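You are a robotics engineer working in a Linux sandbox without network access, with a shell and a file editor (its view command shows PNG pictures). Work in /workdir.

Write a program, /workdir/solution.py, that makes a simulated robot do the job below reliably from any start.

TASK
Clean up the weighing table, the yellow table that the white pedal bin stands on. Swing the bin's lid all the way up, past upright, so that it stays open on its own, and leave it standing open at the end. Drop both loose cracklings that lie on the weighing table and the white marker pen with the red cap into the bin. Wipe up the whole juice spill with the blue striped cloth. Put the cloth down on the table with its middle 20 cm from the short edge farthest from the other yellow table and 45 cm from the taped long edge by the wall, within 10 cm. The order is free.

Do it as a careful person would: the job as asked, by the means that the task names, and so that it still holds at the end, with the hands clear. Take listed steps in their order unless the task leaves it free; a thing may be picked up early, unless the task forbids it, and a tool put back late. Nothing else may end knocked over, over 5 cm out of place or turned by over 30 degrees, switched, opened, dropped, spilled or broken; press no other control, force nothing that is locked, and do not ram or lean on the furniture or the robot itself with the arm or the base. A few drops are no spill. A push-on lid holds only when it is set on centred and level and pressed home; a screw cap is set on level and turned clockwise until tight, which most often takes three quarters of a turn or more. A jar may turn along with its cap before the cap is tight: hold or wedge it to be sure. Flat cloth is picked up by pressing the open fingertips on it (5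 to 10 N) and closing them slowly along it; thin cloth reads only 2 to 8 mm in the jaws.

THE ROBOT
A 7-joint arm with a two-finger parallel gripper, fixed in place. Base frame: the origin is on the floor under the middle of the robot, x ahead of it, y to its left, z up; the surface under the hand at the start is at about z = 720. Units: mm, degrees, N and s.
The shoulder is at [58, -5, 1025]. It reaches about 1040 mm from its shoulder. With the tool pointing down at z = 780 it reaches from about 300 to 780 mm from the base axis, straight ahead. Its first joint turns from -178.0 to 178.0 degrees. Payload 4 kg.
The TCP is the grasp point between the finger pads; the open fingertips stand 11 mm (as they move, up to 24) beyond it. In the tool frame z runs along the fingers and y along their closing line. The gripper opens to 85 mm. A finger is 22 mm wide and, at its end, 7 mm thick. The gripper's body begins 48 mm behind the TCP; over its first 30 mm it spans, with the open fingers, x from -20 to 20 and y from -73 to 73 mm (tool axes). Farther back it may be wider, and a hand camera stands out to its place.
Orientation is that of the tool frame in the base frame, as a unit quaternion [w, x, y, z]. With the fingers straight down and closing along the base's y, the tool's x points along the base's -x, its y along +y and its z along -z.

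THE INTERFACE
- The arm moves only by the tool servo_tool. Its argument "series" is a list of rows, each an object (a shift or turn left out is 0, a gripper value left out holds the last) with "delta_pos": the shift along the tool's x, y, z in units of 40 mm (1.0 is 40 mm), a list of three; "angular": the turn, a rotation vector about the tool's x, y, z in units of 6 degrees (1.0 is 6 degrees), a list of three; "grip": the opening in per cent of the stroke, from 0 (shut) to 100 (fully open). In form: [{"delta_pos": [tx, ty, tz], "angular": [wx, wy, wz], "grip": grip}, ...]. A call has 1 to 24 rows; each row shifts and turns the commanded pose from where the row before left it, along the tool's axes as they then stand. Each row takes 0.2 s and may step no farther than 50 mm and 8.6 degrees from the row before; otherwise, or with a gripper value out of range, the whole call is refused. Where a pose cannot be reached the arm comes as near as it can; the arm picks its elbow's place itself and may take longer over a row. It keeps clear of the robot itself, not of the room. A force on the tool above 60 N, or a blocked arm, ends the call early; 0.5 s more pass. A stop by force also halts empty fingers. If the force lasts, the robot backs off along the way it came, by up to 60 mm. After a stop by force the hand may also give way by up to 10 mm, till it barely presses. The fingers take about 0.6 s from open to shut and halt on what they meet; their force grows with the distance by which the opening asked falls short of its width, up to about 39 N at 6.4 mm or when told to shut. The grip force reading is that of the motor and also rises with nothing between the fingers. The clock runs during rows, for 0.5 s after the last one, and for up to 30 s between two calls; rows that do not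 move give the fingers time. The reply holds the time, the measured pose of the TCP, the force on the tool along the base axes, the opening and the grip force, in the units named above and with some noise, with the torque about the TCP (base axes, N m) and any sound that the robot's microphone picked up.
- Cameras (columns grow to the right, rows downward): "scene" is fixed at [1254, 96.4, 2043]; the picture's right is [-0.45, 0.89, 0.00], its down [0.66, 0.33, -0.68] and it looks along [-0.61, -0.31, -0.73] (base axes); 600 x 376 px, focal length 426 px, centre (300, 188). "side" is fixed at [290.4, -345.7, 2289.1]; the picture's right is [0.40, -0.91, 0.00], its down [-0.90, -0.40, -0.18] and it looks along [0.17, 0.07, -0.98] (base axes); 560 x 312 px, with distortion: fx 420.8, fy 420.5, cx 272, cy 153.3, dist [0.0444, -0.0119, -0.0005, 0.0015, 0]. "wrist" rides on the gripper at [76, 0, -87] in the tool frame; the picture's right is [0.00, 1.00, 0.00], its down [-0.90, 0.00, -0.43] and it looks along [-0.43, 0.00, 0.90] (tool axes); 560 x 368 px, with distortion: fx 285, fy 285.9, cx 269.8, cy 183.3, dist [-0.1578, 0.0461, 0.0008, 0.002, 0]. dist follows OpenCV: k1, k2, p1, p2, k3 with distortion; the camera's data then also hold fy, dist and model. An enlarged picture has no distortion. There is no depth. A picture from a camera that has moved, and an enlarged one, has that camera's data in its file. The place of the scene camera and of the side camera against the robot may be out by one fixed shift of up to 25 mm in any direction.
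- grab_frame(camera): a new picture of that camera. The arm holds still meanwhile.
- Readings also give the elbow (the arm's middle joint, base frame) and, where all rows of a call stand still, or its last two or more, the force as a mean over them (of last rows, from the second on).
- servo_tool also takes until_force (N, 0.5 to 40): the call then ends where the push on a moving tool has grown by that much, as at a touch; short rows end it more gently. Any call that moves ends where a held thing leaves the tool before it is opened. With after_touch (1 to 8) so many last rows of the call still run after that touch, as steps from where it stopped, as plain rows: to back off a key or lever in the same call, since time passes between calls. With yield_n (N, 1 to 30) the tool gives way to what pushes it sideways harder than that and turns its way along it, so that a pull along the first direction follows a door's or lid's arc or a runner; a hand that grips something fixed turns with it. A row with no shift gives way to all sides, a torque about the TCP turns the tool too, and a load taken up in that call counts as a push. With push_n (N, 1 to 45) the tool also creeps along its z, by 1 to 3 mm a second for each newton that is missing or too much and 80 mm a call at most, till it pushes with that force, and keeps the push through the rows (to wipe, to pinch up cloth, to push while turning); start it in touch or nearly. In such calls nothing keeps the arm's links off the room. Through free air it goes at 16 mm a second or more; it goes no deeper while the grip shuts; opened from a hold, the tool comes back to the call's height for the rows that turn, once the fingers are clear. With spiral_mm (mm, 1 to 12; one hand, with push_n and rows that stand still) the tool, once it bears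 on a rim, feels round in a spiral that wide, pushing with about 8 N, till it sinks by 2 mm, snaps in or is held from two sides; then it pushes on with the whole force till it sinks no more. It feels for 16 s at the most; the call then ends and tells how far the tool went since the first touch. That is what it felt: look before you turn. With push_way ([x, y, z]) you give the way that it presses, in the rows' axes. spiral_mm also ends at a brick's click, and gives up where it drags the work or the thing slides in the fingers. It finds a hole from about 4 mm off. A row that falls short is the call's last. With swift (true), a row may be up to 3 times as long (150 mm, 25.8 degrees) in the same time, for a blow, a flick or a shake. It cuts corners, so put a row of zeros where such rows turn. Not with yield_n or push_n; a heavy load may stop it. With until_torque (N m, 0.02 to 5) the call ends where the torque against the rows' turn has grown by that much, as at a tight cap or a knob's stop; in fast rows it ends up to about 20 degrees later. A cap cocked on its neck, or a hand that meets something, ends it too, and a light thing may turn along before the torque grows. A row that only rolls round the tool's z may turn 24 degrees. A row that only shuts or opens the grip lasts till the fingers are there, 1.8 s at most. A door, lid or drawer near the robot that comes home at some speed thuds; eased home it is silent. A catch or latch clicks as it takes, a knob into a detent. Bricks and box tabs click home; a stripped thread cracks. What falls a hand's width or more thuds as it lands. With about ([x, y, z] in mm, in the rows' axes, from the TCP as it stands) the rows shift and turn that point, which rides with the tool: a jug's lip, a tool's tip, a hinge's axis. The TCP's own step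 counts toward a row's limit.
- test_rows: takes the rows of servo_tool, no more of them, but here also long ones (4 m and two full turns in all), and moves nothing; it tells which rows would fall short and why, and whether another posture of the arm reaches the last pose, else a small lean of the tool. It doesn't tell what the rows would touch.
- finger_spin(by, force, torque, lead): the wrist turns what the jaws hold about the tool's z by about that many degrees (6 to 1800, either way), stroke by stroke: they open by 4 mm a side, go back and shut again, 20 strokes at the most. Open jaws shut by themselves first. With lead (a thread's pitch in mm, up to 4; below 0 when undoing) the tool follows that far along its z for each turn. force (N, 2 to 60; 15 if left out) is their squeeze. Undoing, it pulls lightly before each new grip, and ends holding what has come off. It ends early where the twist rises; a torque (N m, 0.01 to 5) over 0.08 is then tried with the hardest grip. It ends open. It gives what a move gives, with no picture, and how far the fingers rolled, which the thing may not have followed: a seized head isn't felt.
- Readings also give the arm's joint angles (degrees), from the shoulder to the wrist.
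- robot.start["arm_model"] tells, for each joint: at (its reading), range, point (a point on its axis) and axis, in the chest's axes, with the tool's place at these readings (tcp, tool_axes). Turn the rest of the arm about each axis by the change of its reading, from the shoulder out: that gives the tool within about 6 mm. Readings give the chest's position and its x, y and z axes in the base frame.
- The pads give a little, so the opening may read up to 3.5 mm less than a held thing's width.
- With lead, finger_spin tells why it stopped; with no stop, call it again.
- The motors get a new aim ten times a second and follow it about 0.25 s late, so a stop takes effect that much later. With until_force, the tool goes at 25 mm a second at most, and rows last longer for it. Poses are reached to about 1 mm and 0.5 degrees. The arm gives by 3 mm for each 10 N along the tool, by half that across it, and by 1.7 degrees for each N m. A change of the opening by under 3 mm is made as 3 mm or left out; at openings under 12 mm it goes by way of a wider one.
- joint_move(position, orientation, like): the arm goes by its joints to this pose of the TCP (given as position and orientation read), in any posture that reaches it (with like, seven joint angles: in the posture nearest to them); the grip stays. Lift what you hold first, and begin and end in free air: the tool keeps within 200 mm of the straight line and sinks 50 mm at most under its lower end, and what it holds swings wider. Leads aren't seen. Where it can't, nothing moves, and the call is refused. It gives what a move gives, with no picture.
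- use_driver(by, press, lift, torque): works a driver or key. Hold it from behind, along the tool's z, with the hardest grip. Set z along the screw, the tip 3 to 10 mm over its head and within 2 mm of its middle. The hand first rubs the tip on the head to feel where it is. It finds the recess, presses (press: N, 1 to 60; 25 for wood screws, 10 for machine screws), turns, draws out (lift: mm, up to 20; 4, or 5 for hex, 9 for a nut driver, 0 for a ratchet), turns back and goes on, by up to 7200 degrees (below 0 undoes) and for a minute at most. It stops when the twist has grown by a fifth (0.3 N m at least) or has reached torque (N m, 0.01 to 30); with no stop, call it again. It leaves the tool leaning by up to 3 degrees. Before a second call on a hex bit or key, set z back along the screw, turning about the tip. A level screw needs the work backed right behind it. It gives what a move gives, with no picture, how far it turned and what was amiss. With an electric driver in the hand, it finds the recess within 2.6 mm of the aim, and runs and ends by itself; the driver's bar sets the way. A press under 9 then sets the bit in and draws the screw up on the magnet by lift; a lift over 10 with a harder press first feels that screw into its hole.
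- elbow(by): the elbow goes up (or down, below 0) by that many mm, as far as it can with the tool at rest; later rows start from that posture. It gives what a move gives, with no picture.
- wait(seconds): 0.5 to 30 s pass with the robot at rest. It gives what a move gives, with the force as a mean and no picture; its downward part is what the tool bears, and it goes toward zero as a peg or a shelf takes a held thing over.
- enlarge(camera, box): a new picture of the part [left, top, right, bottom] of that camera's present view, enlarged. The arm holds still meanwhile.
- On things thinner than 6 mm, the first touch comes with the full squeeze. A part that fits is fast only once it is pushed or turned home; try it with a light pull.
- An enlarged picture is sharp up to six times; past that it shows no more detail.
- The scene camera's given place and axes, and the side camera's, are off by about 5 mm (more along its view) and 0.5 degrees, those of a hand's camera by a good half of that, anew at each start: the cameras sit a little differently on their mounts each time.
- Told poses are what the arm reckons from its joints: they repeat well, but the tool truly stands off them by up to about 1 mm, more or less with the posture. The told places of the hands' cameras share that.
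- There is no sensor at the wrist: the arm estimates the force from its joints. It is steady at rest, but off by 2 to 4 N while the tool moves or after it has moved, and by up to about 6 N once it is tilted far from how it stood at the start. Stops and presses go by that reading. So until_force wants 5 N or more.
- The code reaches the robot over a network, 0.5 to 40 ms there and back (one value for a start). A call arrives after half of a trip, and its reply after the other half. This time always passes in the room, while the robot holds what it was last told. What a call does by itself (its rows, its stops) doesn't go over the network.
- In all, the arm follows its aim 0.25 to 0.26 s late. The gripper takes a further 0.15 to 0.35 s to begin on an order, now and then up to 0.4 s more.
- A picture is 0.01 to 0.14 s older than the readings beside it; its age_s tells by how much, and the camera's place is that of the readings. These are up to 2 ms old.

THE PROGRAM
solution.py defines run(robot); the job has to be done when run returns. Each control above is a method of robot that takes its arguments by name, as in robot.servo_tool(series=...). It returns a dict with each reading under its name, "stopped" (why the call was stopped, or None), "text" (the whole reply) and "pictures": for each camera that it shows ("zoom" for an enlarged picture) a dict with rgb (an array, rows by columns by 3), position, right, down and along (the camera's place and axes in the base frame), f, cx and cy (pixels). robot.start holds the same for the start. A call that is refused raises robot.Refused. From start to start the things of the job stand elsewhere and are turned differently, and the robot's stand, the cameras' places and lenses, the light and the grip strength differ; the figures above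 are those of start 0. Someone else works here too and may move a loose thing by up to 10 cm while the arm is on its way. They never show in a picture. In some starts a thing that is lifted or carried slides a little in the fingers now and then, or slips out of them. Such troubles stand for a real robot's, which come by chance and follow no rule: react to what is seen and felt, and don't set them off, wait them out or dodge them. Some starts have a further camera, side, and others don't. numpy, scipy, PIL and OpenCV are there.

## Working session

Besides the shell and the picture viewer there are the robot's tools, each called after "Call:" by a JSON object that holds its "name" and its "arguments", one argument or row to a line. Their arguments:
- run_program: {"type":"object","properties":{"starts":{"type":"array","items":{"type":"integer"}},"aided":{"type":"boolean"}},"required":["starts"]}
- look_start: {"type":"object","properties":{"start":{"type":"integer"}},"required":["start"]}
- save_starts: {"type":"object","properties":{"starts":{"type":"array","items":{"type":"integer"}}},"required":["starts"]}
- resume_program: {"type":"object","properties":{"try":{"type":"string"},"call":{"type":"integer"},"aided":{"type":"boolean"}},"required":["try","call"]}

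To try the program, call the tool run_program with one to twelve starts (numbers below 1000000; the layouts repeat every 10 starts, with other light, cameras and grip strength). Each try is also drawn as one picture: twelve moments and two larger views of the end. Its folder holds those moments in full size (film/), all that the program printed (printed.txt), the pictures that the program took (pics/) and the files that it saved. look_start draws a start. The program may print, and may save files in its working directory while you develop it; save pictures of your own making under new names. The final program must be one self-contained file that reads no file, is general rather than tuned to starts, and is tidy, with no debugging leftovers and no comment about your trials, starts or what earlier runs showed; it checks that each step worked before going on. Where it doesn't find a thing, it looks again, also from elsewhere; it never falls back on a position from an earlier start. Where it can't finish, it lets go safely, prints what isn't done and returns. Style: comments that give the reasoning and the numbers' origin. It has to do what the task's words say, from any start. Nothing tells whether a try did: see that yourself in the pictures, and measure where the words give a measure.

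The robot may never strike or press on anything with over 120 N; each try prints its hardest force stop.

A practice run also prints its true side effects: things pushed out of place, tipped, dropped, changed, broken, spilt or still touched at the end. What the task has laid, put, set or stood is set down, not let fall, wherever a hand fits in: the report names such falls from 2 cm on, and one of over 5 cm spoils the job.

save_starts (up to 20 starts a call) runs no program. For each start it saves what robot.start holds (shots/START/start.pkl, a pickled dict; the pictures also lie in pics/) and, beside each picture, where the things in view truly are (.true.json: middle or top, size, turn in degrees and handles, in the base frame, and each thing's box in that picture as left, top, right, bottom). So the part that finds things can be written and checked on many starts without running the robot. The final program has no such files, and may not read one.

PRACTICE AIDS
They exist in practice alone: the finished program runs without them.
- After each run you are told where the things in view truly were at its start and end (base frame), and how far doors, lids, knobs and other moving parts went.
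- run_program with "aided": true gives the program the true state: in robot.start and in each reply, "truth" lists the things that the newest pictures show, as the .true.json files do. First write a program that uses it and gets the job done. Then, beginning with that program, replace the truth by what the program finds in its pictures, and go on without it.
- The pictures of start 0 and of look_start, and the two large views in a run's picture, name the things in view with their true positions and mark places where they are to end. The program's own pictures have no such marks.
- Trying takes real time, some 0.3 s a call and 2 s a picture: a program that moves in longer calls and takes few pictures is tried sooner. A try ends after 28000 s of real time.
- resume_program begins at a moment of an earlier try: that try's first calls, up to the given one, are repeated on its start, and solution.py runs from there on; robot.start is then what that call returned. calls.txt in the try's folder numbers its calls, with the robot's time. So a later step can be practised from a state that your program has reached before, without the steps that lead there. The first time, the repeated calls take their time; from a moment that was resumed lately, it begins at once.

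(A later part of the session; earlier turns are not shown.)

View /workdir/pics/s.png

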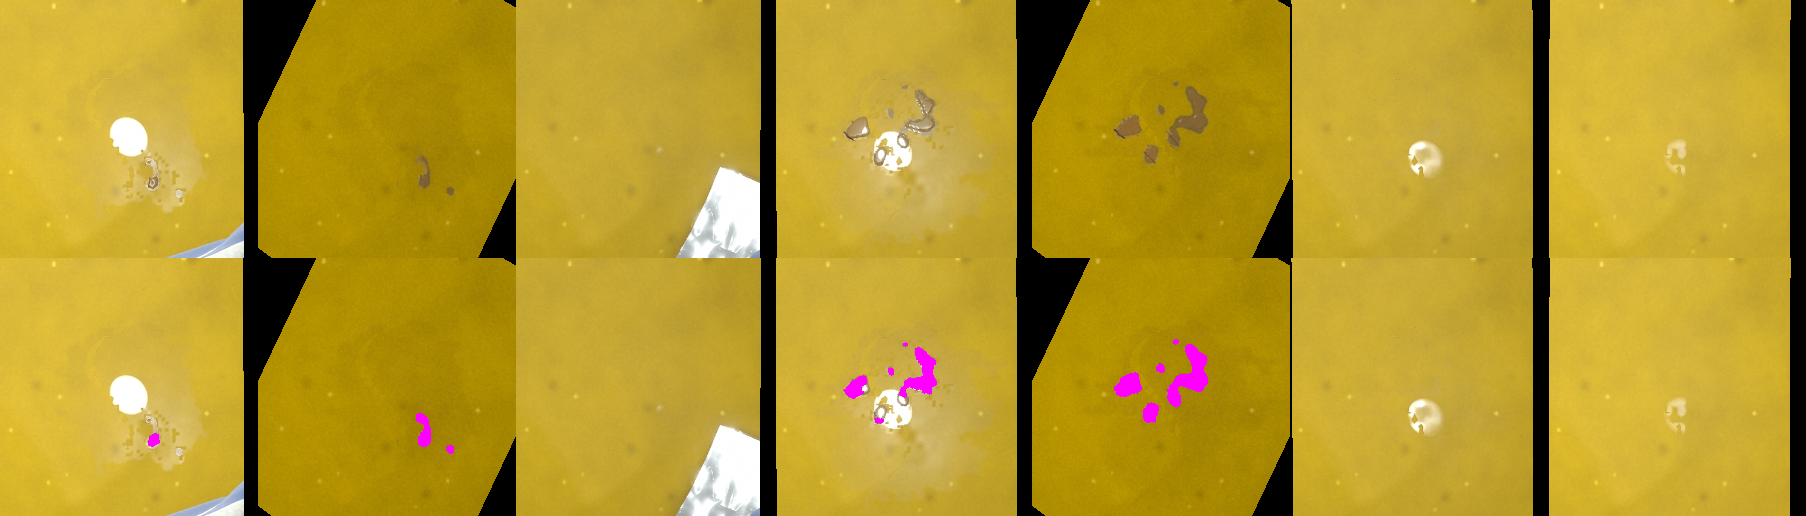

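```bash
cd /workdir && wc -l src/*.py dev/trace.py && cat dev/build.sh && cat src/a_head.py src/b_see.py
```

```text
  233 src/a_head.py
  285 src/b_see.py
  156 src/c_arm.py
  554 src/d_job.py
   33 dev/trace.py
 1261 total
cd /workdir; cat src/a_head.py src/b_see.py src/c_arm.py src/d_job.py > dev/sol.py; cat dev/sol.py "$@" > solution.py; python3 -m py_compile solution.py
"""Clean up the weighing table.

The robot surveys the table, swings the bin's lid open by its tab, drops the
cracklings and the marker into the bin, wipes up the juice and puts the cloth
down. The small things go first, since the cloth would sweep them about.

Units are mm, degrees and N, in the base frame. Sizes are those of the things
themselves; where anything lies is always taken from this run's pictures.
"""
from collections import namedtuple

import cv2
import numpy as np
from scipy import ndimage
from scipy.spatial.transform import Rotation

UP = np.array([0.0, 0.0, 1.0])
TABLE_Z = 720.0        # given; each grasp feels for the surface as well
TABLE_BORDER = 35.0    # bare wood round the yellow cover, at its widest
GOAL_FROM_SHORT_EDGE = 200.0
GOAL_FROM_TAPED_EDGE = 450.0
GOAL_TOLERANCE = 60.0  # 100 is allowed; the rest is for errors of measurement

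# The pedal bin is a cylinder. The hinge lies on its rim, and opposite the hinge
# a flat dark tab stands out from the lid.
BIN_RADIUS = 125.0
RIM_Z = TABLE_Z + 345.0
HINGE_Z = TABLE_Z + 349.0
LID_THICKNESS = 35.0
LID_STOP = 94.0        # degrees from shut to where the lid rests open
TAB_LENGTH = 24.0
TAB_WIDTH = 80.0

CLOTH_SIDE = 300.0

# height and width are the thing's own; the jaws open 11 mm wider on each side,
# three times the error of the hand camera's place.
Kind = namedtuple("Kind", "name count height width opening")
CRACKLING = Kind("crackling", 2, 13.0, 28.0, 50.0)
MARKER = Kind("marker", 1, 18.0, 18.0, 40.0)
MARKER_LENGTH = 135.0

# A thing as seen: its middle on the table, its long axis (if it has one), and
# how clearly it showed.
Sighting = namedtuple("Sighting", "place axis score")

STROKE = 85.0


class Failure(Exception):
    """A step cannot be done; the text says why."""


# ---------------------------------------------------------------- geometry

def unit(vector):
    return np.asarray(vector, float) / np.linalg.norm(vector)


def level(heading):
    """The level unit vector with this heading."""
    return np.array([np.cos(np.radians(heading)), np.sin(np.radians(heading)), 0.0])


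def heading_of(vector):
    return float(np.degrees(np.arctan2(vector[1], vector[0])))


def wrapped(angle):
    return (angle + 180.0) % 360.0 - 180.0


def at_height(point, z):
    return np.array([point[0], point[1], z], float)


def level_distance(points, other):
    return np.linalg.norm((np.asarray(points) - other)[..., :2], axis=-1)


def turn(axis, angle):
    return Rotation.from_euler(axis, angle, degrees=True).as_matrix()


def tool_axes(heading, lean, roll=0.0):
    """The fingers point down and `lean` towards `heading`.

    With no roll the hand camera is on the heading's side, from where it looks
    back and down, and the last joint is in the middle of its range.
    """
    return turn("z", heading) @ turn("y", -lean) @ np.diag([1.0, -1.0, -1.0]) @ turn("z", roll)


def tip_reach(opening):
    """How far the fingertips stand beyond the TCP.

    They swing on 57 mm links, which gives the stated 11 mm open and 24 mm shut.
    """
    return 24.2 - 57.0 + np.sqrt(57.0 ** 2 - (opening / 2 - 5.0) ** 2)


def tcp_over(place, axes, opening, gap):
    """The TCP that has the fingertips round `place`, their lowest corner `gap` above it."""
    corner_drop = 11.0 * abs(axes[2, 0]) + (opening / 2 + 7.0) * abs(axes[2, 1])
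    return place - axes[:, 2] * tip_reach(opening) + UP * (gap + corner_drop)


# ---------------------------------------------------------------- pictures

class Grid:
    """A square raster over the table. Pictures are redrawn on it as seen from
    above, so that sizes in it are true and different pictures can be compared."""

    def __init__(self, middle, half, cell):
        self.cell = cell
        steps = np.arange(-half, half + cell / 2, cell)
        x, y = np.meshgrid(middle[0] + steps, middle[1] + steps)
        self.points = np.dstack([x, y, np.full_like(x, TABLE_Z)])

    def sample(self, image, points):
        """The image's values at these points."""
        index = np.rint((points - self.points[0, 0]) / self.cell).astype(int)
        index = np.clip(index, 0, len(image) - 1)
        return image[index[..., 1], index[..., 0]]

    def mask_of(self, points):
        """The cells that hold one of these points."""
        mask = np.zeros(self.points.shape[:2], bool)
        index = np.rint((points - self.points[0, 0]) / self.cell).astype(int)[:, :2]
        index = index[np.all((index >= 0) & (index < len(mask)), axis=1)]
        mask[index[:, 1], index[:, 0]] = True
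        return mask

    def disc(self, diameter):
        size = int(diameter / self.cell) // 2 * 2 + 1
        return cv2.getStructuringElement(cv2.MORPH_ELLIPSE, (size, size))

    def opened(self, mask, diameter):
        """The mask without its parts narrower than `diameter`."""
        return cv2.morphologyEx(mask.astype(np.uint8), cv2.MORPH_OPEN, self.disc(diameter)) > 0

    def closed(self, mask, diameter):
        """The mask with its gaps narrower than `diameter` filled."""
        return cv2.morphologyEx(mask.astype(np.uint8), cv2.MORPH_CLOSE, self.disc(diameter)) > 0

    def distance_to(self, mask):
        cells = cv2.distanceTransform((~mask).astype(np.uint8), cv2.DIST_L2, 5)
        return np.minimum(cells, 2 * len(mask)) * self.cell

    def area(self, mask):
        return mask.sum() * self.cell ** 2

    def blobs(self, mask, least_area):
        """The mask's connected parts, the largest first."""
        labels, count = ndimage.label(mask)
        areas = np.bincount(labels.ravel(), minlength=count + 1)[1:] * self.cell ** 2
        return [labels == i + 1 for i in np.argsort(-areas) if areas[i] >= least_area]


class View:
    """A picture with its camera. `opening` is the gripper's, for the hand camera."""

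    def __init__(self, picture, opening=None):
        self.rgb = picture["rgb"]
        self.position = np.array(picture["position"], float)
        self.axes = np.array([picture["right"], picture["down"], picture["along"]], float)
        self.focal = np.array([picture["f"], picture.get("fy", picture["f"])])
        self.centre = np.array([picture["cx"], picture["cy"]])
        self.dist = picture.get("dist", np.zeros(5))
        self.opening = opening

    def project(self, points):
        """The points' pixels, and whether the picture shows them."""
        local = (points - self.position) @ self.axes.T
        depth = np.maximum(local[..., 2], 1.0)
        x, y = local[..., 0] / depth, local[..., 1] / depth
        r2 = x * x + y * y
        k1, k2, p1, p2, k3 = self.dist
        gain = 1 + r2 * (k1 + r2 * (k2 + r2 * k3))
        pixels = self.centre + self.focal * np.stack(
            [x * gain + 2 * p1 * x * y + p2 * (r2 + 2 * x * x),
             y * gain + p1 * (r2 + 2 * y * y) + 2 * p2 * x * y], axis=-1)
        last = np.array(self.rgb.shape[1::-1]) - 1
        shown = (local[..., 2] > 1.0) & np.all((pixels >= 0) & (pixels <= last), axis=-1)
        if self.opening is not None:
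            # From the camera's place on the hand, the fingers cover the picture
            # below y = 0.08, but for the gap between them, 120 mm away.
            gap = (self.opening / 2 - 9.0) / 120.0
            shown &= (y < 0.06) | ((np.abs(x) < gap) & (y < 0.5))
        return np.clip(pixels, -1e4, 1e4), shown

    def colours(self, points):
        """What the picture shows at a two-dimensional array of points."""
        pixels, shown = self.project(points)
        rgb = cv2.remap(self.rgb, pixels.astype(np.float32), None, cv2.INTER_LINEAR)
        return Colours(rgb, shown)

    def from_above(self, grid, z=TABLE_Z):
        return self.colours(grid.points + UP * (z - TABLE_Z))


class Colours:
    """Colour classes. They go by ratios, as brightness differs between cameras."""

    def __init__(self, rgb, shown):
        self.shown = shown
        r, g, b = np.moveaxis(rgb.astype(np.float32) * shown[..., None], -1, 0)
        self.r, self.g, self.b = r, g, b
        self.high = np.maximum(np.maximum(r, g), b)
        self.low = np.minimum(np.minimum(r, g), b)
        # Blue over red is under 0.25 on the yellow cover, 0.35 to 0.6 on wood,
        # juice and cracklings, and 0.9 or more on the floor and the walls.
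        self.warm = (b < 0.75 * r) & (g < 1.1 * r) & (r > 20)
        cover = self.warm & (b < 0.25 * r) & (g > 0.68 * r)
        self.light = float(np.median(r[cover])) if cover.any() else 180.0
        # Hue from yellow (0) to red (1), less the cover's, so that the camera's
        # colour cast drops out. Wood and cracklings have 0.15, juice 0.25. The
        # lamps' sheen pales the cover but leaves its hue.
        hue = (r - g) / np.maximum(r - b, 1.0)
        self.redness = hue - (np.median(hue[cover]) if cover.any() else 0.2)
        self.yellow = cover | ((np.abs(self.redness) < 0.08) & (b < 0.5 * r))
        self.blue = (b > 1.6 * r) & (b > 1.3 * g) & (b > 40)
        self.red = (g < 0.66 * r) & (hue > 0.72) & (r > 50)
        self.grey = self.low > 0.72 * self.high
        # Tan is high where there is much blue, unlike on the cover, but still
        # clearly more red and green, unlike on anything white, red or blue.
        self.tan = np.maximum(np.minimum(b, 2.0 * (np.minimum(r, g) - b)), 0)


def share(masks, tops):
    """For each cell, the share of the pictures showing it in which the mask is set."""
    return np.sum(masks, axis=0) / np.maximum(np.sum([top.shown for top in tops], axis=0), 1)


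# ---------------------------------------------------------------- the table

def yellow_cover(views, grid):
    """The yellow surface nearest the robot, or None."""
    tops = [view.from_above(grid) for view in views]
    yellow = grid.opened(share([top.yellow for top in tops], tops) > 0.3, 25.0)
    parts = grid.blobs(grid.closed(yellow, 60.0), 200.0 ** 2)
    return min(parts, key=lambda part: level_distance(grid.points[part], 0).min(), default=None)


class Table:
    """The table's rectangle. `along` runs along its long edges and `across` from
    the robot's side to the opposite one, which is the taped side by the wall."""

    def __init__(self, views):
        grid = Grid((0, 0), 1600.0, 5.0)
        cover = yellow_cover(views, grid)
        if cover is None:
            raise Failure("the yellow table was not found")
        # The table's edge is where cover and wood end; wood farther from the
        # cover than the border is wide belongs to something else.
        tops = [view.from_above(grid) for view in views]
        wood = share([top.warm for top in tops], tops) > 0.5
        whole = cover | (wood & (grid.distance_to(cover) < TABLE_BORDER))
        points = grid.points[whole]
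        _, size, angle = cv2.minAreaRect(points[:, :2].astype(np.float32))
        across = level(angle if size[0] < size[1] else angle + 90.0)
        self.across = across * np.sign(across @ points.mean(axis=0))
        self.along = np.cross(UP, self.across)
        self.ends = self._edges(points @ self.along, points @ self.across)
        self.sides = self._edges(points @ self.across, points @ self.along)

    @staticmethod
    def _edges(values, sideways):
        """Two opposite edges, each a median over 25 mm strips, so that things
        that hide or overhang a part of an edge do not count."""
        strips = (sideways // 25.0).astype(int)
        spans = [(values[strips == i].min(), values[strips == i].max()) for i in np.unique(strips)]
        lows, highs = np.transpose(spans)
        return np.array([np.percentile(lows, 20), np.percentile(highs, 80)])

    def point(self, along, across):
        return at_height(self.along * along + self.across * across, TABLE_Z)

    def inset(self, points):
        """How far the points lie inside the nearest edge (below 0: outside)."""
        along, across = points @ self.along, points @ self.across
        return np.minimum(np.minimum(along - self.ends[0], self.ends[1] - along),
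                          np.minimum(across - self.sides[0], self.sides[1] - across))

    def cloth_goal(self, views):
        """Where the cloth is to end, or None if the views miss the other table."""
        grid = Grid(self.point(self.ends.mean(), self.sides.mean()), 2000.0, 10.0)
        yellow = np.any([view.from_above(grid).yellow for view in views], axis=0)
        others = grid.blobs(grid.opened(yellow & (self.inset(grid.points) < -100.0), 50.0), 150.0 ** 2)
        if not others:
            return None
        other = grid.points[others[0]].mean(axis=0) @ self.along
        far_end = self.ends[np.argmax(np.abs(self.ends - other))]
        return self.point(far_end + np.sign(other - far_end) * GOAL_FROM_SHORT_EDGE,
                          self.sides[1] - GOAL_FROM_TAPED_EDGE)


# ---------------------------------------------------------------- the bin

def spot_bin(views, table):
    """Roughly where the bin stands: at the lid's height, only the lid itself is
    white from every point of view."""
    grid = Grid(table.point(table.ends.mean(), table.sides.mean()), 800.0, 8.0)
    white = np.ones(grid.points.shape[:2], np.float32)
    seen_by = np.zeros(white.shape, int)
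    for view in views:
        top = view.from_above(grid, HINGE_Z + LID_THICKNESS / 3)
        white = np.where(top.shown, np.minimum(white, top.low / view.from_above(grid).light), white)
        seen_by += top.shown
    white[(seen_by < 2) | (table.inset(grid.points) < 0)] = 0
    disc = grid.disc(2 * BIN_RADIUS).astype(np.float32)
    score = cv2.filter2D(white, -1, disc / disc.sum())
    best = np.unravel_index(np.argmax(score), score.shape)
    return grid.points[best] if score[best] > 0.6 else None


def fit_lid(view, guess):
    """The bin's middle from a picture from above, by a circle through the points
    where the lid's white ends; None if they make no circle of the lid's size."""
    rays = np.array([level(angle) for angle in range(0, 360, 3)])
    radii = np.arange(60.0, 190.0, 0.5)
    seen = view.colours(at_height(guess, HINGE_Z + 4.0) + rays[:, None] * radii[:, None])
    fall = -ndimage.gaussian_filter1d(seen.low, 2.0, axis=1, order=1)
    fall[~ndimage.binary_erosion(seen.shown, np.ones((1, 17)))] = 0
    outline = rays[:, :2] * radii[np.argmax(fall, axis=1), None]
    good = fall.max(axis=1) > 0
    for tolerance in (20.0, 8.0, 4.0, 2.0, 2.0):
        if good.sum() < len(rays) / 2:
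            return None
        fit = np.linalg.lstsq(np.c_[2 * outline[good], np.ones(good.sum())],
                              (outline[good] ** 2).sum(axis=1), rcond=None)[0]
        radius = np.sqrt(fit[2] + fit[:2] @ fit[:2])
        good = np.abs(np.linalg.norm(outline - fit[:2], axis=1) - radius) < tolerance
    return at_height(guess[:2] + fit[:2], TABLE_Z) if abs(radius - BIN_RADIUS) < 8.0 else None


def find_tab(views, middle):
    """The direction from the bin's middle to the lid's tab, or None.

    The tab is dark grey in every view. Dark things down on the table shift
    against the lid from view to view, and do not end where the tab would.
    """
    rays = np.array([level(angle) for angle in range(360)])
    radii = BIN_RADIUS + np.arange(5.0, TAB_LENGTH - 6.0)
    ring = at_height(middle, HINGE_Z + 4.0) + rays[:, None] * radii[:, None]
    lid = at_height(middle, HINGE_Z + 20.0) + rays[:, None] * BIN_RADIUS / 2
    rings = [view.colours(ring) for view in views]
    dark = [seen.shown & ~seen.warm & (seen.high < 0.7 * np.median(view.colours(lid).high))
            for view, seen in zip(views, rings)]
    darkness = (share(dark, rings) > 0.99).mean(axis=1)
    span = int(np.degrees(TAB_WIDTH / radii.mean())) // 2 * 2 + 1
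    flank = np.full(6, -0.5 / 12)
    score = ndimage.correlate1d(darkness, np.r_[flank, np.full(span, 1 / span), flank], mode="wrap")
    return rays[np.argmax(score)] if score.max() > 0.6 else None


class Bin:
    """The bin's place, and `front`, the direction from its middle to the tab."""

    def __init__(self, middle, front):
        self.middle, self.front = middle, front
        self.hinge = at_height(middle - front * BIN_RADIUS, HINGE_Z)

    def lid_axes(self, angle):
        """With the lid at this angle: from the hinge to the tab, and out of its top."""
        cos, sin = np.cos(np.radians(angle)), np.sin(np.radians(angle))
        return self.front * cos + UP * sin, UP * cos - self.front * sin

    def clearance(self, points):
        """The points' distance from the bin and from its lid standing open."""
        body = np.maximum(level_distance(points, self.middle) - BIN_RADIUS, points[..., 2] - RIM_Z)
        to_tab, outward = self.lid_axes(LID_STOP)
        offset = points - (self.hinge + to_tab * BIN_RADIUS)
        depth = offset @ outward
        beside = np.linalg.norm(offset - depth[..., None] * outward, axis=-1) - BIN_RADIUS - TAB_LENGTH
        return np.minimum(body, np.maximum(beside, np.maximum(-depth, depth - LID_THICKNESS)))

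    def _patch(self, view, angle, radii, width):
        """The colours on a rectangle in the plane of the lid at this angle, between
        two distances from the hinge; None if the picture shows too little of it."""
        radius, sideways = np.meshgrid(np.linspace(*radii, 13), np.linspace(-width / 2, width / 2, 13))
        patch = view.colours(self.hinge + radius[..., None] * self.lid_axes(angle)[0]
                             + sideways[..., None] * np.cross(UP, self.front))
        return patch if patch.shown.mean() > 0.3 else None

    def tab_in_place(self, view):
        """Seen from in front and above, the dark tab ends against the bin's white wall."""
        end = 2 * BIN_RADIUS + TAB_LENGTH
        tab = self._patch(view, 0.0, (end - 18.0, end - 8.0), TAB_WIDTH / 2)
        wall = self._patch(view, 0.0, (end + 6.0, end + 16.0), TAB_WIDTH / 2)
        return bool(tab and wall) and np.median(tab.high[tab.shown]) < 0.75 * np.median(wall.low[wall.shown])

    def mouth_is_dark(self, view):
        """Whether the picture looks into the black inside of the bin."""
        mouth = self._patch(view, 0.0, (0.4 * BIN_RADIUS, 1.6 * BIN_RADIUS), 1.2 * BIN_RADIUS)
        return bool(mouth) and np.percentile(mouth.high[mouth.shown], 60) < 0.45 * np.percentile(view.rgb, 99)

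    def stands_open(self, view):
        """Whether the picture shows the dark mouth and the white lid upright behind it."""
        lid = self._patch(view, LID_STOP, (0.4 * BIN_RADIUS, 1.6 * BIN_RADIUS), 1.2 * BIN_RADIUS)
        return bool(lid) and lid.grey[lid.shown].mean() > 0.9 and self.mouth_is_dark(view)


# ---------------------------------------------------------------- loose things

def long_parts(image, grid):
    """The image without the bright spots that no 45 mm line fits into."""
    half = int(22.5 / grid.cell)
    ends = [np.rint(level(angle)[:2] * half).astype(int) for angle in range(0, 180, 15)]
    lines = [cv2.line(np.zeros((2 * half + 1,) * 2, np.uint8), tuple(half - end), tuple(half + end), 1)
             for end in ends]
    return np.max([cv2.morphologyEx(image, cv2.MORPH_OPEN, line) for line in lines], axis=0)


def find_cracklings(view, grid, table):
    """Round tan spots of a crackling's size. The juice, the wooden border and
    the pouches' clear flaps are tan too, but longer."""
    top = view.from_above(grid, TABLE_Z + CRACKLING.height / 2)
    tan = cv2.GaussianBlur(top.tan, (0, 0), 1.2 / grid.cell)
    contrast = cv2.morphologyEx(tan, cv2.MORPH_OPEN, grid.disc(11.0)) - long_parts(tan, grid)
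    usable = (table.inset(grid.points) > -10.0) & (grid.distance_to(~top.shown) > CRACKLING.width / 2)
    found = []
    for blob in grid.blobs(contrast > 0.03 * top.light, 200.0):
        peak = contrast[blob].max()
        blob &= contrast > 0.2 * peak
        place = grid.points[blob].mean(axis=0)
        # A disc is four standard deviations wide.
        narrow, wide = 4 * np.sqrt(np.abs(np.linalg.eigvalsh(np.cov(grid.points[blob][:, :2].T, bias=True))))
        red = max(np.median(top.r[blob]), 1.0)
        if (grid.sample(usable, place) and narrow > 17.0 and wide < min(39.0, 1.6 * narrow)
                and peak > 0.09 * red and 0.25 < np.median(top.b[blob]) / red < 0.57):
            found.append(Sighting(place, None, float(peak / red)))
    return found


def find_markers(view, grid, table):
    """A red cap and a red tail, the pen's length apart, with white between them."""
    top = view.from_above(grid, TABLE_Z + MARKER.height / 2)
    red = grid.closed(top.red & (table.inset(grid.points) > -MARKER_LENGTH / 2), 7.0)
    patches = [grid.points[blob] for blob in grid.blobs(red, 30.0)[:10]]
    found = []
    for i, cap in enumerate(patches):
        for tail in patches[i + 1:]:
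            axis = unit(cap.mean(axis=0) - tail.mean(axis=0))
            start, end = (tail @ axis).min(), (cap @ axis).max()
            if abs(end - start - MARKER_LENGTH) > 20.0:
                continue
            place = cap.mean(axis=0) + axis * ((start + end) / 2 - cap.mean(axis=0) @ axis)
            barrel = place + np.arange(-50.0, 10.0)[:, None] * axis
            white = float(grid.sample(top.grey & (top.low > 0.5 * top.light), barrel).mean())
            if white > 0.4:
                found.append(Sighting(place, axis, white))
    return found


def find_things(kind, view, grid, table):
    """The things of this kind in the picture, the clearest first."""
    finder = find_markers if kind is MARKER else find_cracklings
    return sorted(finder(view, grid, table), key=lambda sighting: -sighting.score)


def cloth_mask(top, grid):
    """Blue, with the 12 mm white stripes filled in."""
    return grid.closed(grid.opened(top.blue, 6.0), 40.0)


def find_cloth(view, grid, table):
    """The cloth's cells, or None. The blue crates stand off the table."""
    cloth = cloth_mask(view.from_above(grid), grid) & (table.inset(grid.points) > 0)
    return next(iter(grid.blobs(cloth, 70.0 ** 2)), None)


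def find_puddle(views, grid, table):
    """The cells of the largest orange-brown patch that is wider than a crackling, or None."""
    tops = [view.from_above(grid) for view in views]
    juice = share([top.warm & ~top.yellow & ~top.red & (top.redness > 0.12) for top in tops], tops) > 0.5
    juice = ndimage.binary_fill_holes(grid.closed(juice & (table.inset(grid.points) > TABLE_BORDER), 7.0))
    return next(iter(grid.blobs(grid.opened(juice, CRACKLING.width + 8.0), 30.0 ** 2)), None)


def find_wet(view, grid):
    """The cells with juice on them, down to drops 4 mm across.

    Drops are bluer and less green than the cover round them. Shadows and stains
    are not bluer, and the cover's pale specks and glints are not less green.
    """
    top = view.from_above(grid)
    clean = top.yellow.astype(np.float32)

    def around(image):
        sigma = 15.0 / grid.cell
        return cv2.GaussianBlur(image * clean, (0, 0), sigma) / (cv2.GaussianBlur(clean, (0, 0), sigma) + 1e-6)

    blueness = top.b / np.maximum(top.r, 1.0)
    wet = (blueness > around(blueness) + 0.1) & (top.g < 0.95 * around(top.g))
    return grid.opened(grid.closed(wet, 3.0), 4.0) & (grid.distance_to(cloth_mask(top, grid)) > 25.0)


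def find_clutter(views, grid, table):
    """The cells of things that the cloth must not touch: whatever lies on the
    cover and is neither juice nor the cloth itself."""
    tops = [view.from_above(grid) for view in views]
    other = [top.shown & ~top.yellow & ~(top.warm & (top.redness > 0.12))
             & (grid.distance_to(cloth_mask(top, grid)) > 20.0) for top in tops]
    clutter = grid.opened((share(other, tops) > 0.5) & (table.inset(grid.points) > TABLE_BORDER), 12.0)
    return sum(grid.blobs(clutter, 35.0 ** 2), np.zeros_like(clutter))


def count_in_bin(kind, view, middle):
    """How many things of this kind show on the bin's dark floor, 25 mm up."""
    grid = Grid(middle, BIN_RADIUS, 1.5)
    top = view.from_above(grid, TABLE_Z + 25.0 + kind.height / 2)
    floor = level_distance(grid.points, middle) < BIN_RADIUS
    coloured = floor & top.warm & (top.r > np.median(top.r[floor]) + 15.0)
    if kind is MARKER:
        return min(1, len(grid.blobs(coloured & (top.g < 0.55 * top.r), 100.0)))
    return min(kind.count, len(grid.blobs(grid.opened(coloured & (top.g > 0.6 * top.r), 9.0), 150.0)))
```

```bash
cd /workdir && cat src/c_arm.py dev/trace.py
```

```text
# ---------------------------------------------------------------- the arm

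# The hand's outermost points in the tool frame: fingertips, knuckles, camera, wrist.
HAND_OUTLINE = np.array(
    [[x, side * y, z] for side in (-1, 1) for x, y, z in [
        (0, 0, 24), (0, 50, 11), (20, 73, -48), (-20, 73, -48), (0, 73, -110), (100, 25, -87),
        (95, 45, -160), (-60, 30, -110), (45, 45, -310), (-45, 45, -310)]], float)


class Arm:
    """Moves in base-frame poses, each a pair of TCP position and tool axes."""

    def __init__(self, robot):
        self.robot = robot
        self._note(robot.start)
        model = robot.start["arm_model"]
        joints = np.array(model["point"], float)
        chest_axes = np.array(robot.start["chest axes"], float)
        self.shoulder = at_height(joints[0], joints[1][2]) @ chest_axes + robot.start["chest position"]
        self.upper_arm = np.linalg.norm(joints[3] - joints[1])
        self.forearm = np.linalg.norm(joints[5] - joints[3])
        self.hand = np.linalg.norm(model["tcp"] - joints[5])
        self.camera_error = np.zeros(3)  # in the tool frame

    def _note(self, reply):
        w, x, y, z = reply["orientation"]
        self.reply = reply
        self.position = np.array(reply["position"], float)
        self.axes = Rotation.from_quat([x, y, z, w]).as_matrix()
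        self.opening = float(reply["gripper_width"])

    @property
    def tips(self):
        return self.position + self.axes[:, 2] * tip_reach(self.opening)

    def bearing(self, point):
        return heading_of(point - self.shoulder)

    def radius(self, point):
        return level_distance(point, self.shoulder)

    def polar(self, bearing, radius, z):
        return at_height(self.shoulder + level(bearing) * radius, z)

    def reaches(self, position, axes):
        """The elbow's range allows 243 to 735 mm from shoulder to wrist; near
        either limit the arm swings its elbow about to follow small moves."""
        return 315.0 < np.linalg.norm(position - axes[:, 2] * self.hand - self.shoulder) < 705.0

    def leans(self, place, gaps):
        """The leans, least first, with which the fingertips reach these heights over `place`."""
        found = []
        for lean in sorted(range(-30, 61, 2), key=abs):
            axes = tool_axes(self.bearing(place), lean)
            if all(self.reaches(tcp_over(place, axes, 0.0, gap), axes) for gap in gaps):
                found.append(lean)
        if not found:
            raise Failure("the place is out of reach")
        return found

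    def pose_over(self, place, gap, roll=0.0):
        axes = tool_axes(self.bearing(place), self.leans(place, [gap])[0], roll)
        return tcp_over(place, axes, 0.0, gap), axes

    def square_up(self, position, axes):
        """Go to a pose in free air with the elbow up and the wrist joints centred."""
        wrist = position - axes[:, 2] * self.hand - self.shoulder
        a, b, c = self.upper_arm, self.forearm, np.linalg.norm(wrist)
        wrist_slope, spread, bend, tool_slope = np.degrees(np.arccos(np.clip(
            [wrist[2] / c, (a * a + c * c - b * b) / (2 * a * c), (c * c - a * a - b * b) / (2 * a * b), axes[2, 2]],
            -1.0, 1.0)))
        slope = wrist_slope - spread
        rightward = level(heading_of(wrist) - 90.0)
        roll = np.degrees(np.arctan2(axes[:, 0] @ rightward, axes[:, 1] @ rightward))
        like = np.array([heading_of(wrist), slope, 0.0, bend, 0.0, tool_slope - slope - bend, -roll])
        orientation = np.roll(Rotation.from_matrix(axes).as_quat(), 1)
        self._note(self.robot.joint_move(position=position.tolist(), orientation=orientation.tolist(),
                                         like=like.tolist()))
        if self.reply["stopped"]:
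            raise Failure(self.reply["stopped"])

    def _rows(self, poses, step):
        rows, position, axes = [], self.position, self.axes
        for goal, goal_axes in poses:
            rotation = Rotation.from_matrix(axes.T @ goal_axes).as_rotvec(degrees=True)
            count = int(max(np.linalg.norm(goal - position) / step, np.linalg.norm(rotation) / 8.0)) + 1
            for _ in range(count):
                rows.append({"delta_pos": (axes.T @ (goal - position) / count / 40.0).tolist(),
                             "angular": (rotation / count / 6.0).tolist()})
                axes = axes @ Rotation.from_rotvec(rotation / count, degrees=True).as_matrix()
            position = goal
        return rows

    def move(self, poses, step=40.0, opening=None, **options):
        """Go straight from pose to pose, at most `step` a row. With until_force,
        tell whether it touched; any other stop is a failure."""
        rows = self._rows(poses, step)
        if opening is not None:
            rows[0]["grip"] = 100.0 * opening / STROKE
        for first in range(0, len(rows), 24):
            self._note(self.robot.servo_tool(series=rows[first:first + 24], **options))
            if self.reply["stopped"]:
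                if "until_force" in options:
                    return True
                raise Failure(self.reply["stopped"])
        if np.linalg.norm(self.position - poses[-1][0]) > 25.0:
            raise Failure("the arm fell short of its aim")
        return False

    def shift(self, offset, **options):
        return self.move([(self.position + offset, self.axes)], **options)

    def touch_down(self, depth):
        """Sink until the hand touches. 7 N is clear of the force reading's drift."""
        if not self.shift(-UP * depth, step=3.5, until_force=7.0):
            raise Failure("the table was not felt where it should be")

    def grip(self, opening, step=8.0, **options):
        """Move the fingers there by `step` a row, and give them time to arrive."""
        count = int(abs(opening - self.opening) / step) + 1
        rows = [{"grip": float(np.clip(100.0 * value / STROKE, 0.0, 100.0))}
                for value in np.linspace(self.opening, opening, count + 1)[1:]]
        self._note(self.robot.servo_tool(series=rows + [{}] * 2, **options))

    def wait(self, seconds):
        self._note(self.robot.wait(seconds=seconds))

    def _hand_view(self, picture):
        view = View(picture, self.opening)
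        view.position -= self.axes @ self.camera_error
        return view

    def look(self):
        return self._hand_view(self.robot.grab_frame(camera="wrist")["pictures"]["wrist"])

    def look_enlarged(self, points):
        """An enlarged picture of the part of the hand camera's view that holds the points."""
        view = self.look()
        pixels, shown = view.project(points)
        if shown.mean() < 0.5:
            raise Failure("the place to inspect is out of the hand camera's view")
        box = np.r_[np.floor(pixels[shown].min(axis=0)), np.ceil(pixels[shown].max(axis=0))]
        return self._hand_view(self.robot.enlarge(camera="wrist", box=box.astype(int).tolist())["pictures"]["zoom"])

    def arc(self, start, end):
        """Poses from start to end that swing round the base instead of cutting past it."""
        (first, first_axes), (last, last_axes) = start, end
        a, b = (np.array([self.bearing(point), self.radius(point), point[2]]) for point in (first, last))
        b[0] = a[0] + wrapped(b[0] - a[0])
        twist = Rotation.from_matrix((turn("z", b[0] - a[0]) @ first_axes).T @ last_axes).as_rotvec()
        parts = np.linspace(0.0, 1.0, int(np.linalg.norm(last - first) / 75.0) + 2)[1:]
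        return [(self.polar(*(a + (b - a) * part)),
                 turn("z", (b[0] - a[0]) * part) @ first_axes @ Rotation.from_rotvec(twist * part).as_matrix())
                for part in parts]



# ---- development tracing (not part of the final program)
import time as _time
np.set_printoptions(precision=1, suppress=True, linewidth=200)
_log=open('trace.txt','w')
def _short(v):
    if isinstance(v,Kind): return v.name
    if isinstance(v,Sighting): return 'S(%s,%.2f)'%(v.place[:2],v.score)
    if isinstance(v,np.ndarray): return str(v) if v.size<=3 else 'arr%s'%(v.shape,)
    if isinstance(v,(tuple,list)): return '('+','.join(_short(x) for x in v[:4])+')'
    if isinstance(v,(int,float,bool,str,np.generic)) or v is None: return str(v)
    return type(v).__name__
def _wrap(cls,name):
    f=getattr(cls,name)
    def g(self,*a,**k):
        arm=self if cls is Arm else self.arm; out='?'
        try:
            r=f(self,*a,**k); out=_short(r); return r
        except Exception as e:
            out='EXC '+str(e)[:150]; raise
        finally:
            o=arm.reply; x=''
            if name=='survey' and self.table: x='goal %s bin %s hints %s cloth %s puddle %s'%(self.goal,self.bin and self.bin.middle,[_short(h) for h in self.hints.values()],self.cloth_place,self.puddle)
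            if name=='calibrate': x=arm.camera_error
            if name=='measure_bin': x='%s %.1f'%(self.bin.middle,heading_of(self.bin.front))
            if name=='plan_wipe' and self.wipe_way is not None: x='way %.0f puddle %s n %d'%(heading_of(self.wipe_way),self.puddle,len(self.wet))
            if name=='locate_cloth': x=self.cloth_place
            print('%6.1f %s%s -> %s | tips %s w %.1f q %s %s'%(o['time'],name,_short(a),out,arm.tips,arm.opening,np.rint(o['joint angles']).astype(int),x),file=_log,flush=True)
    setattr(cls,name,g)
for _n in 'survey calibrate measure_bin open_lid check_lid nearest plan_grasp pick carry_to_bin bin_one look_into_bin locate_cloth take_cloth plan_wipe wipe_once juice_left put_cloth_down let_go'.split():
    if hasattr(Job,_n): _wrap(Job,_n)
for _n in 'touch_down grip'.split(): _wrap(Arm,_n)
```

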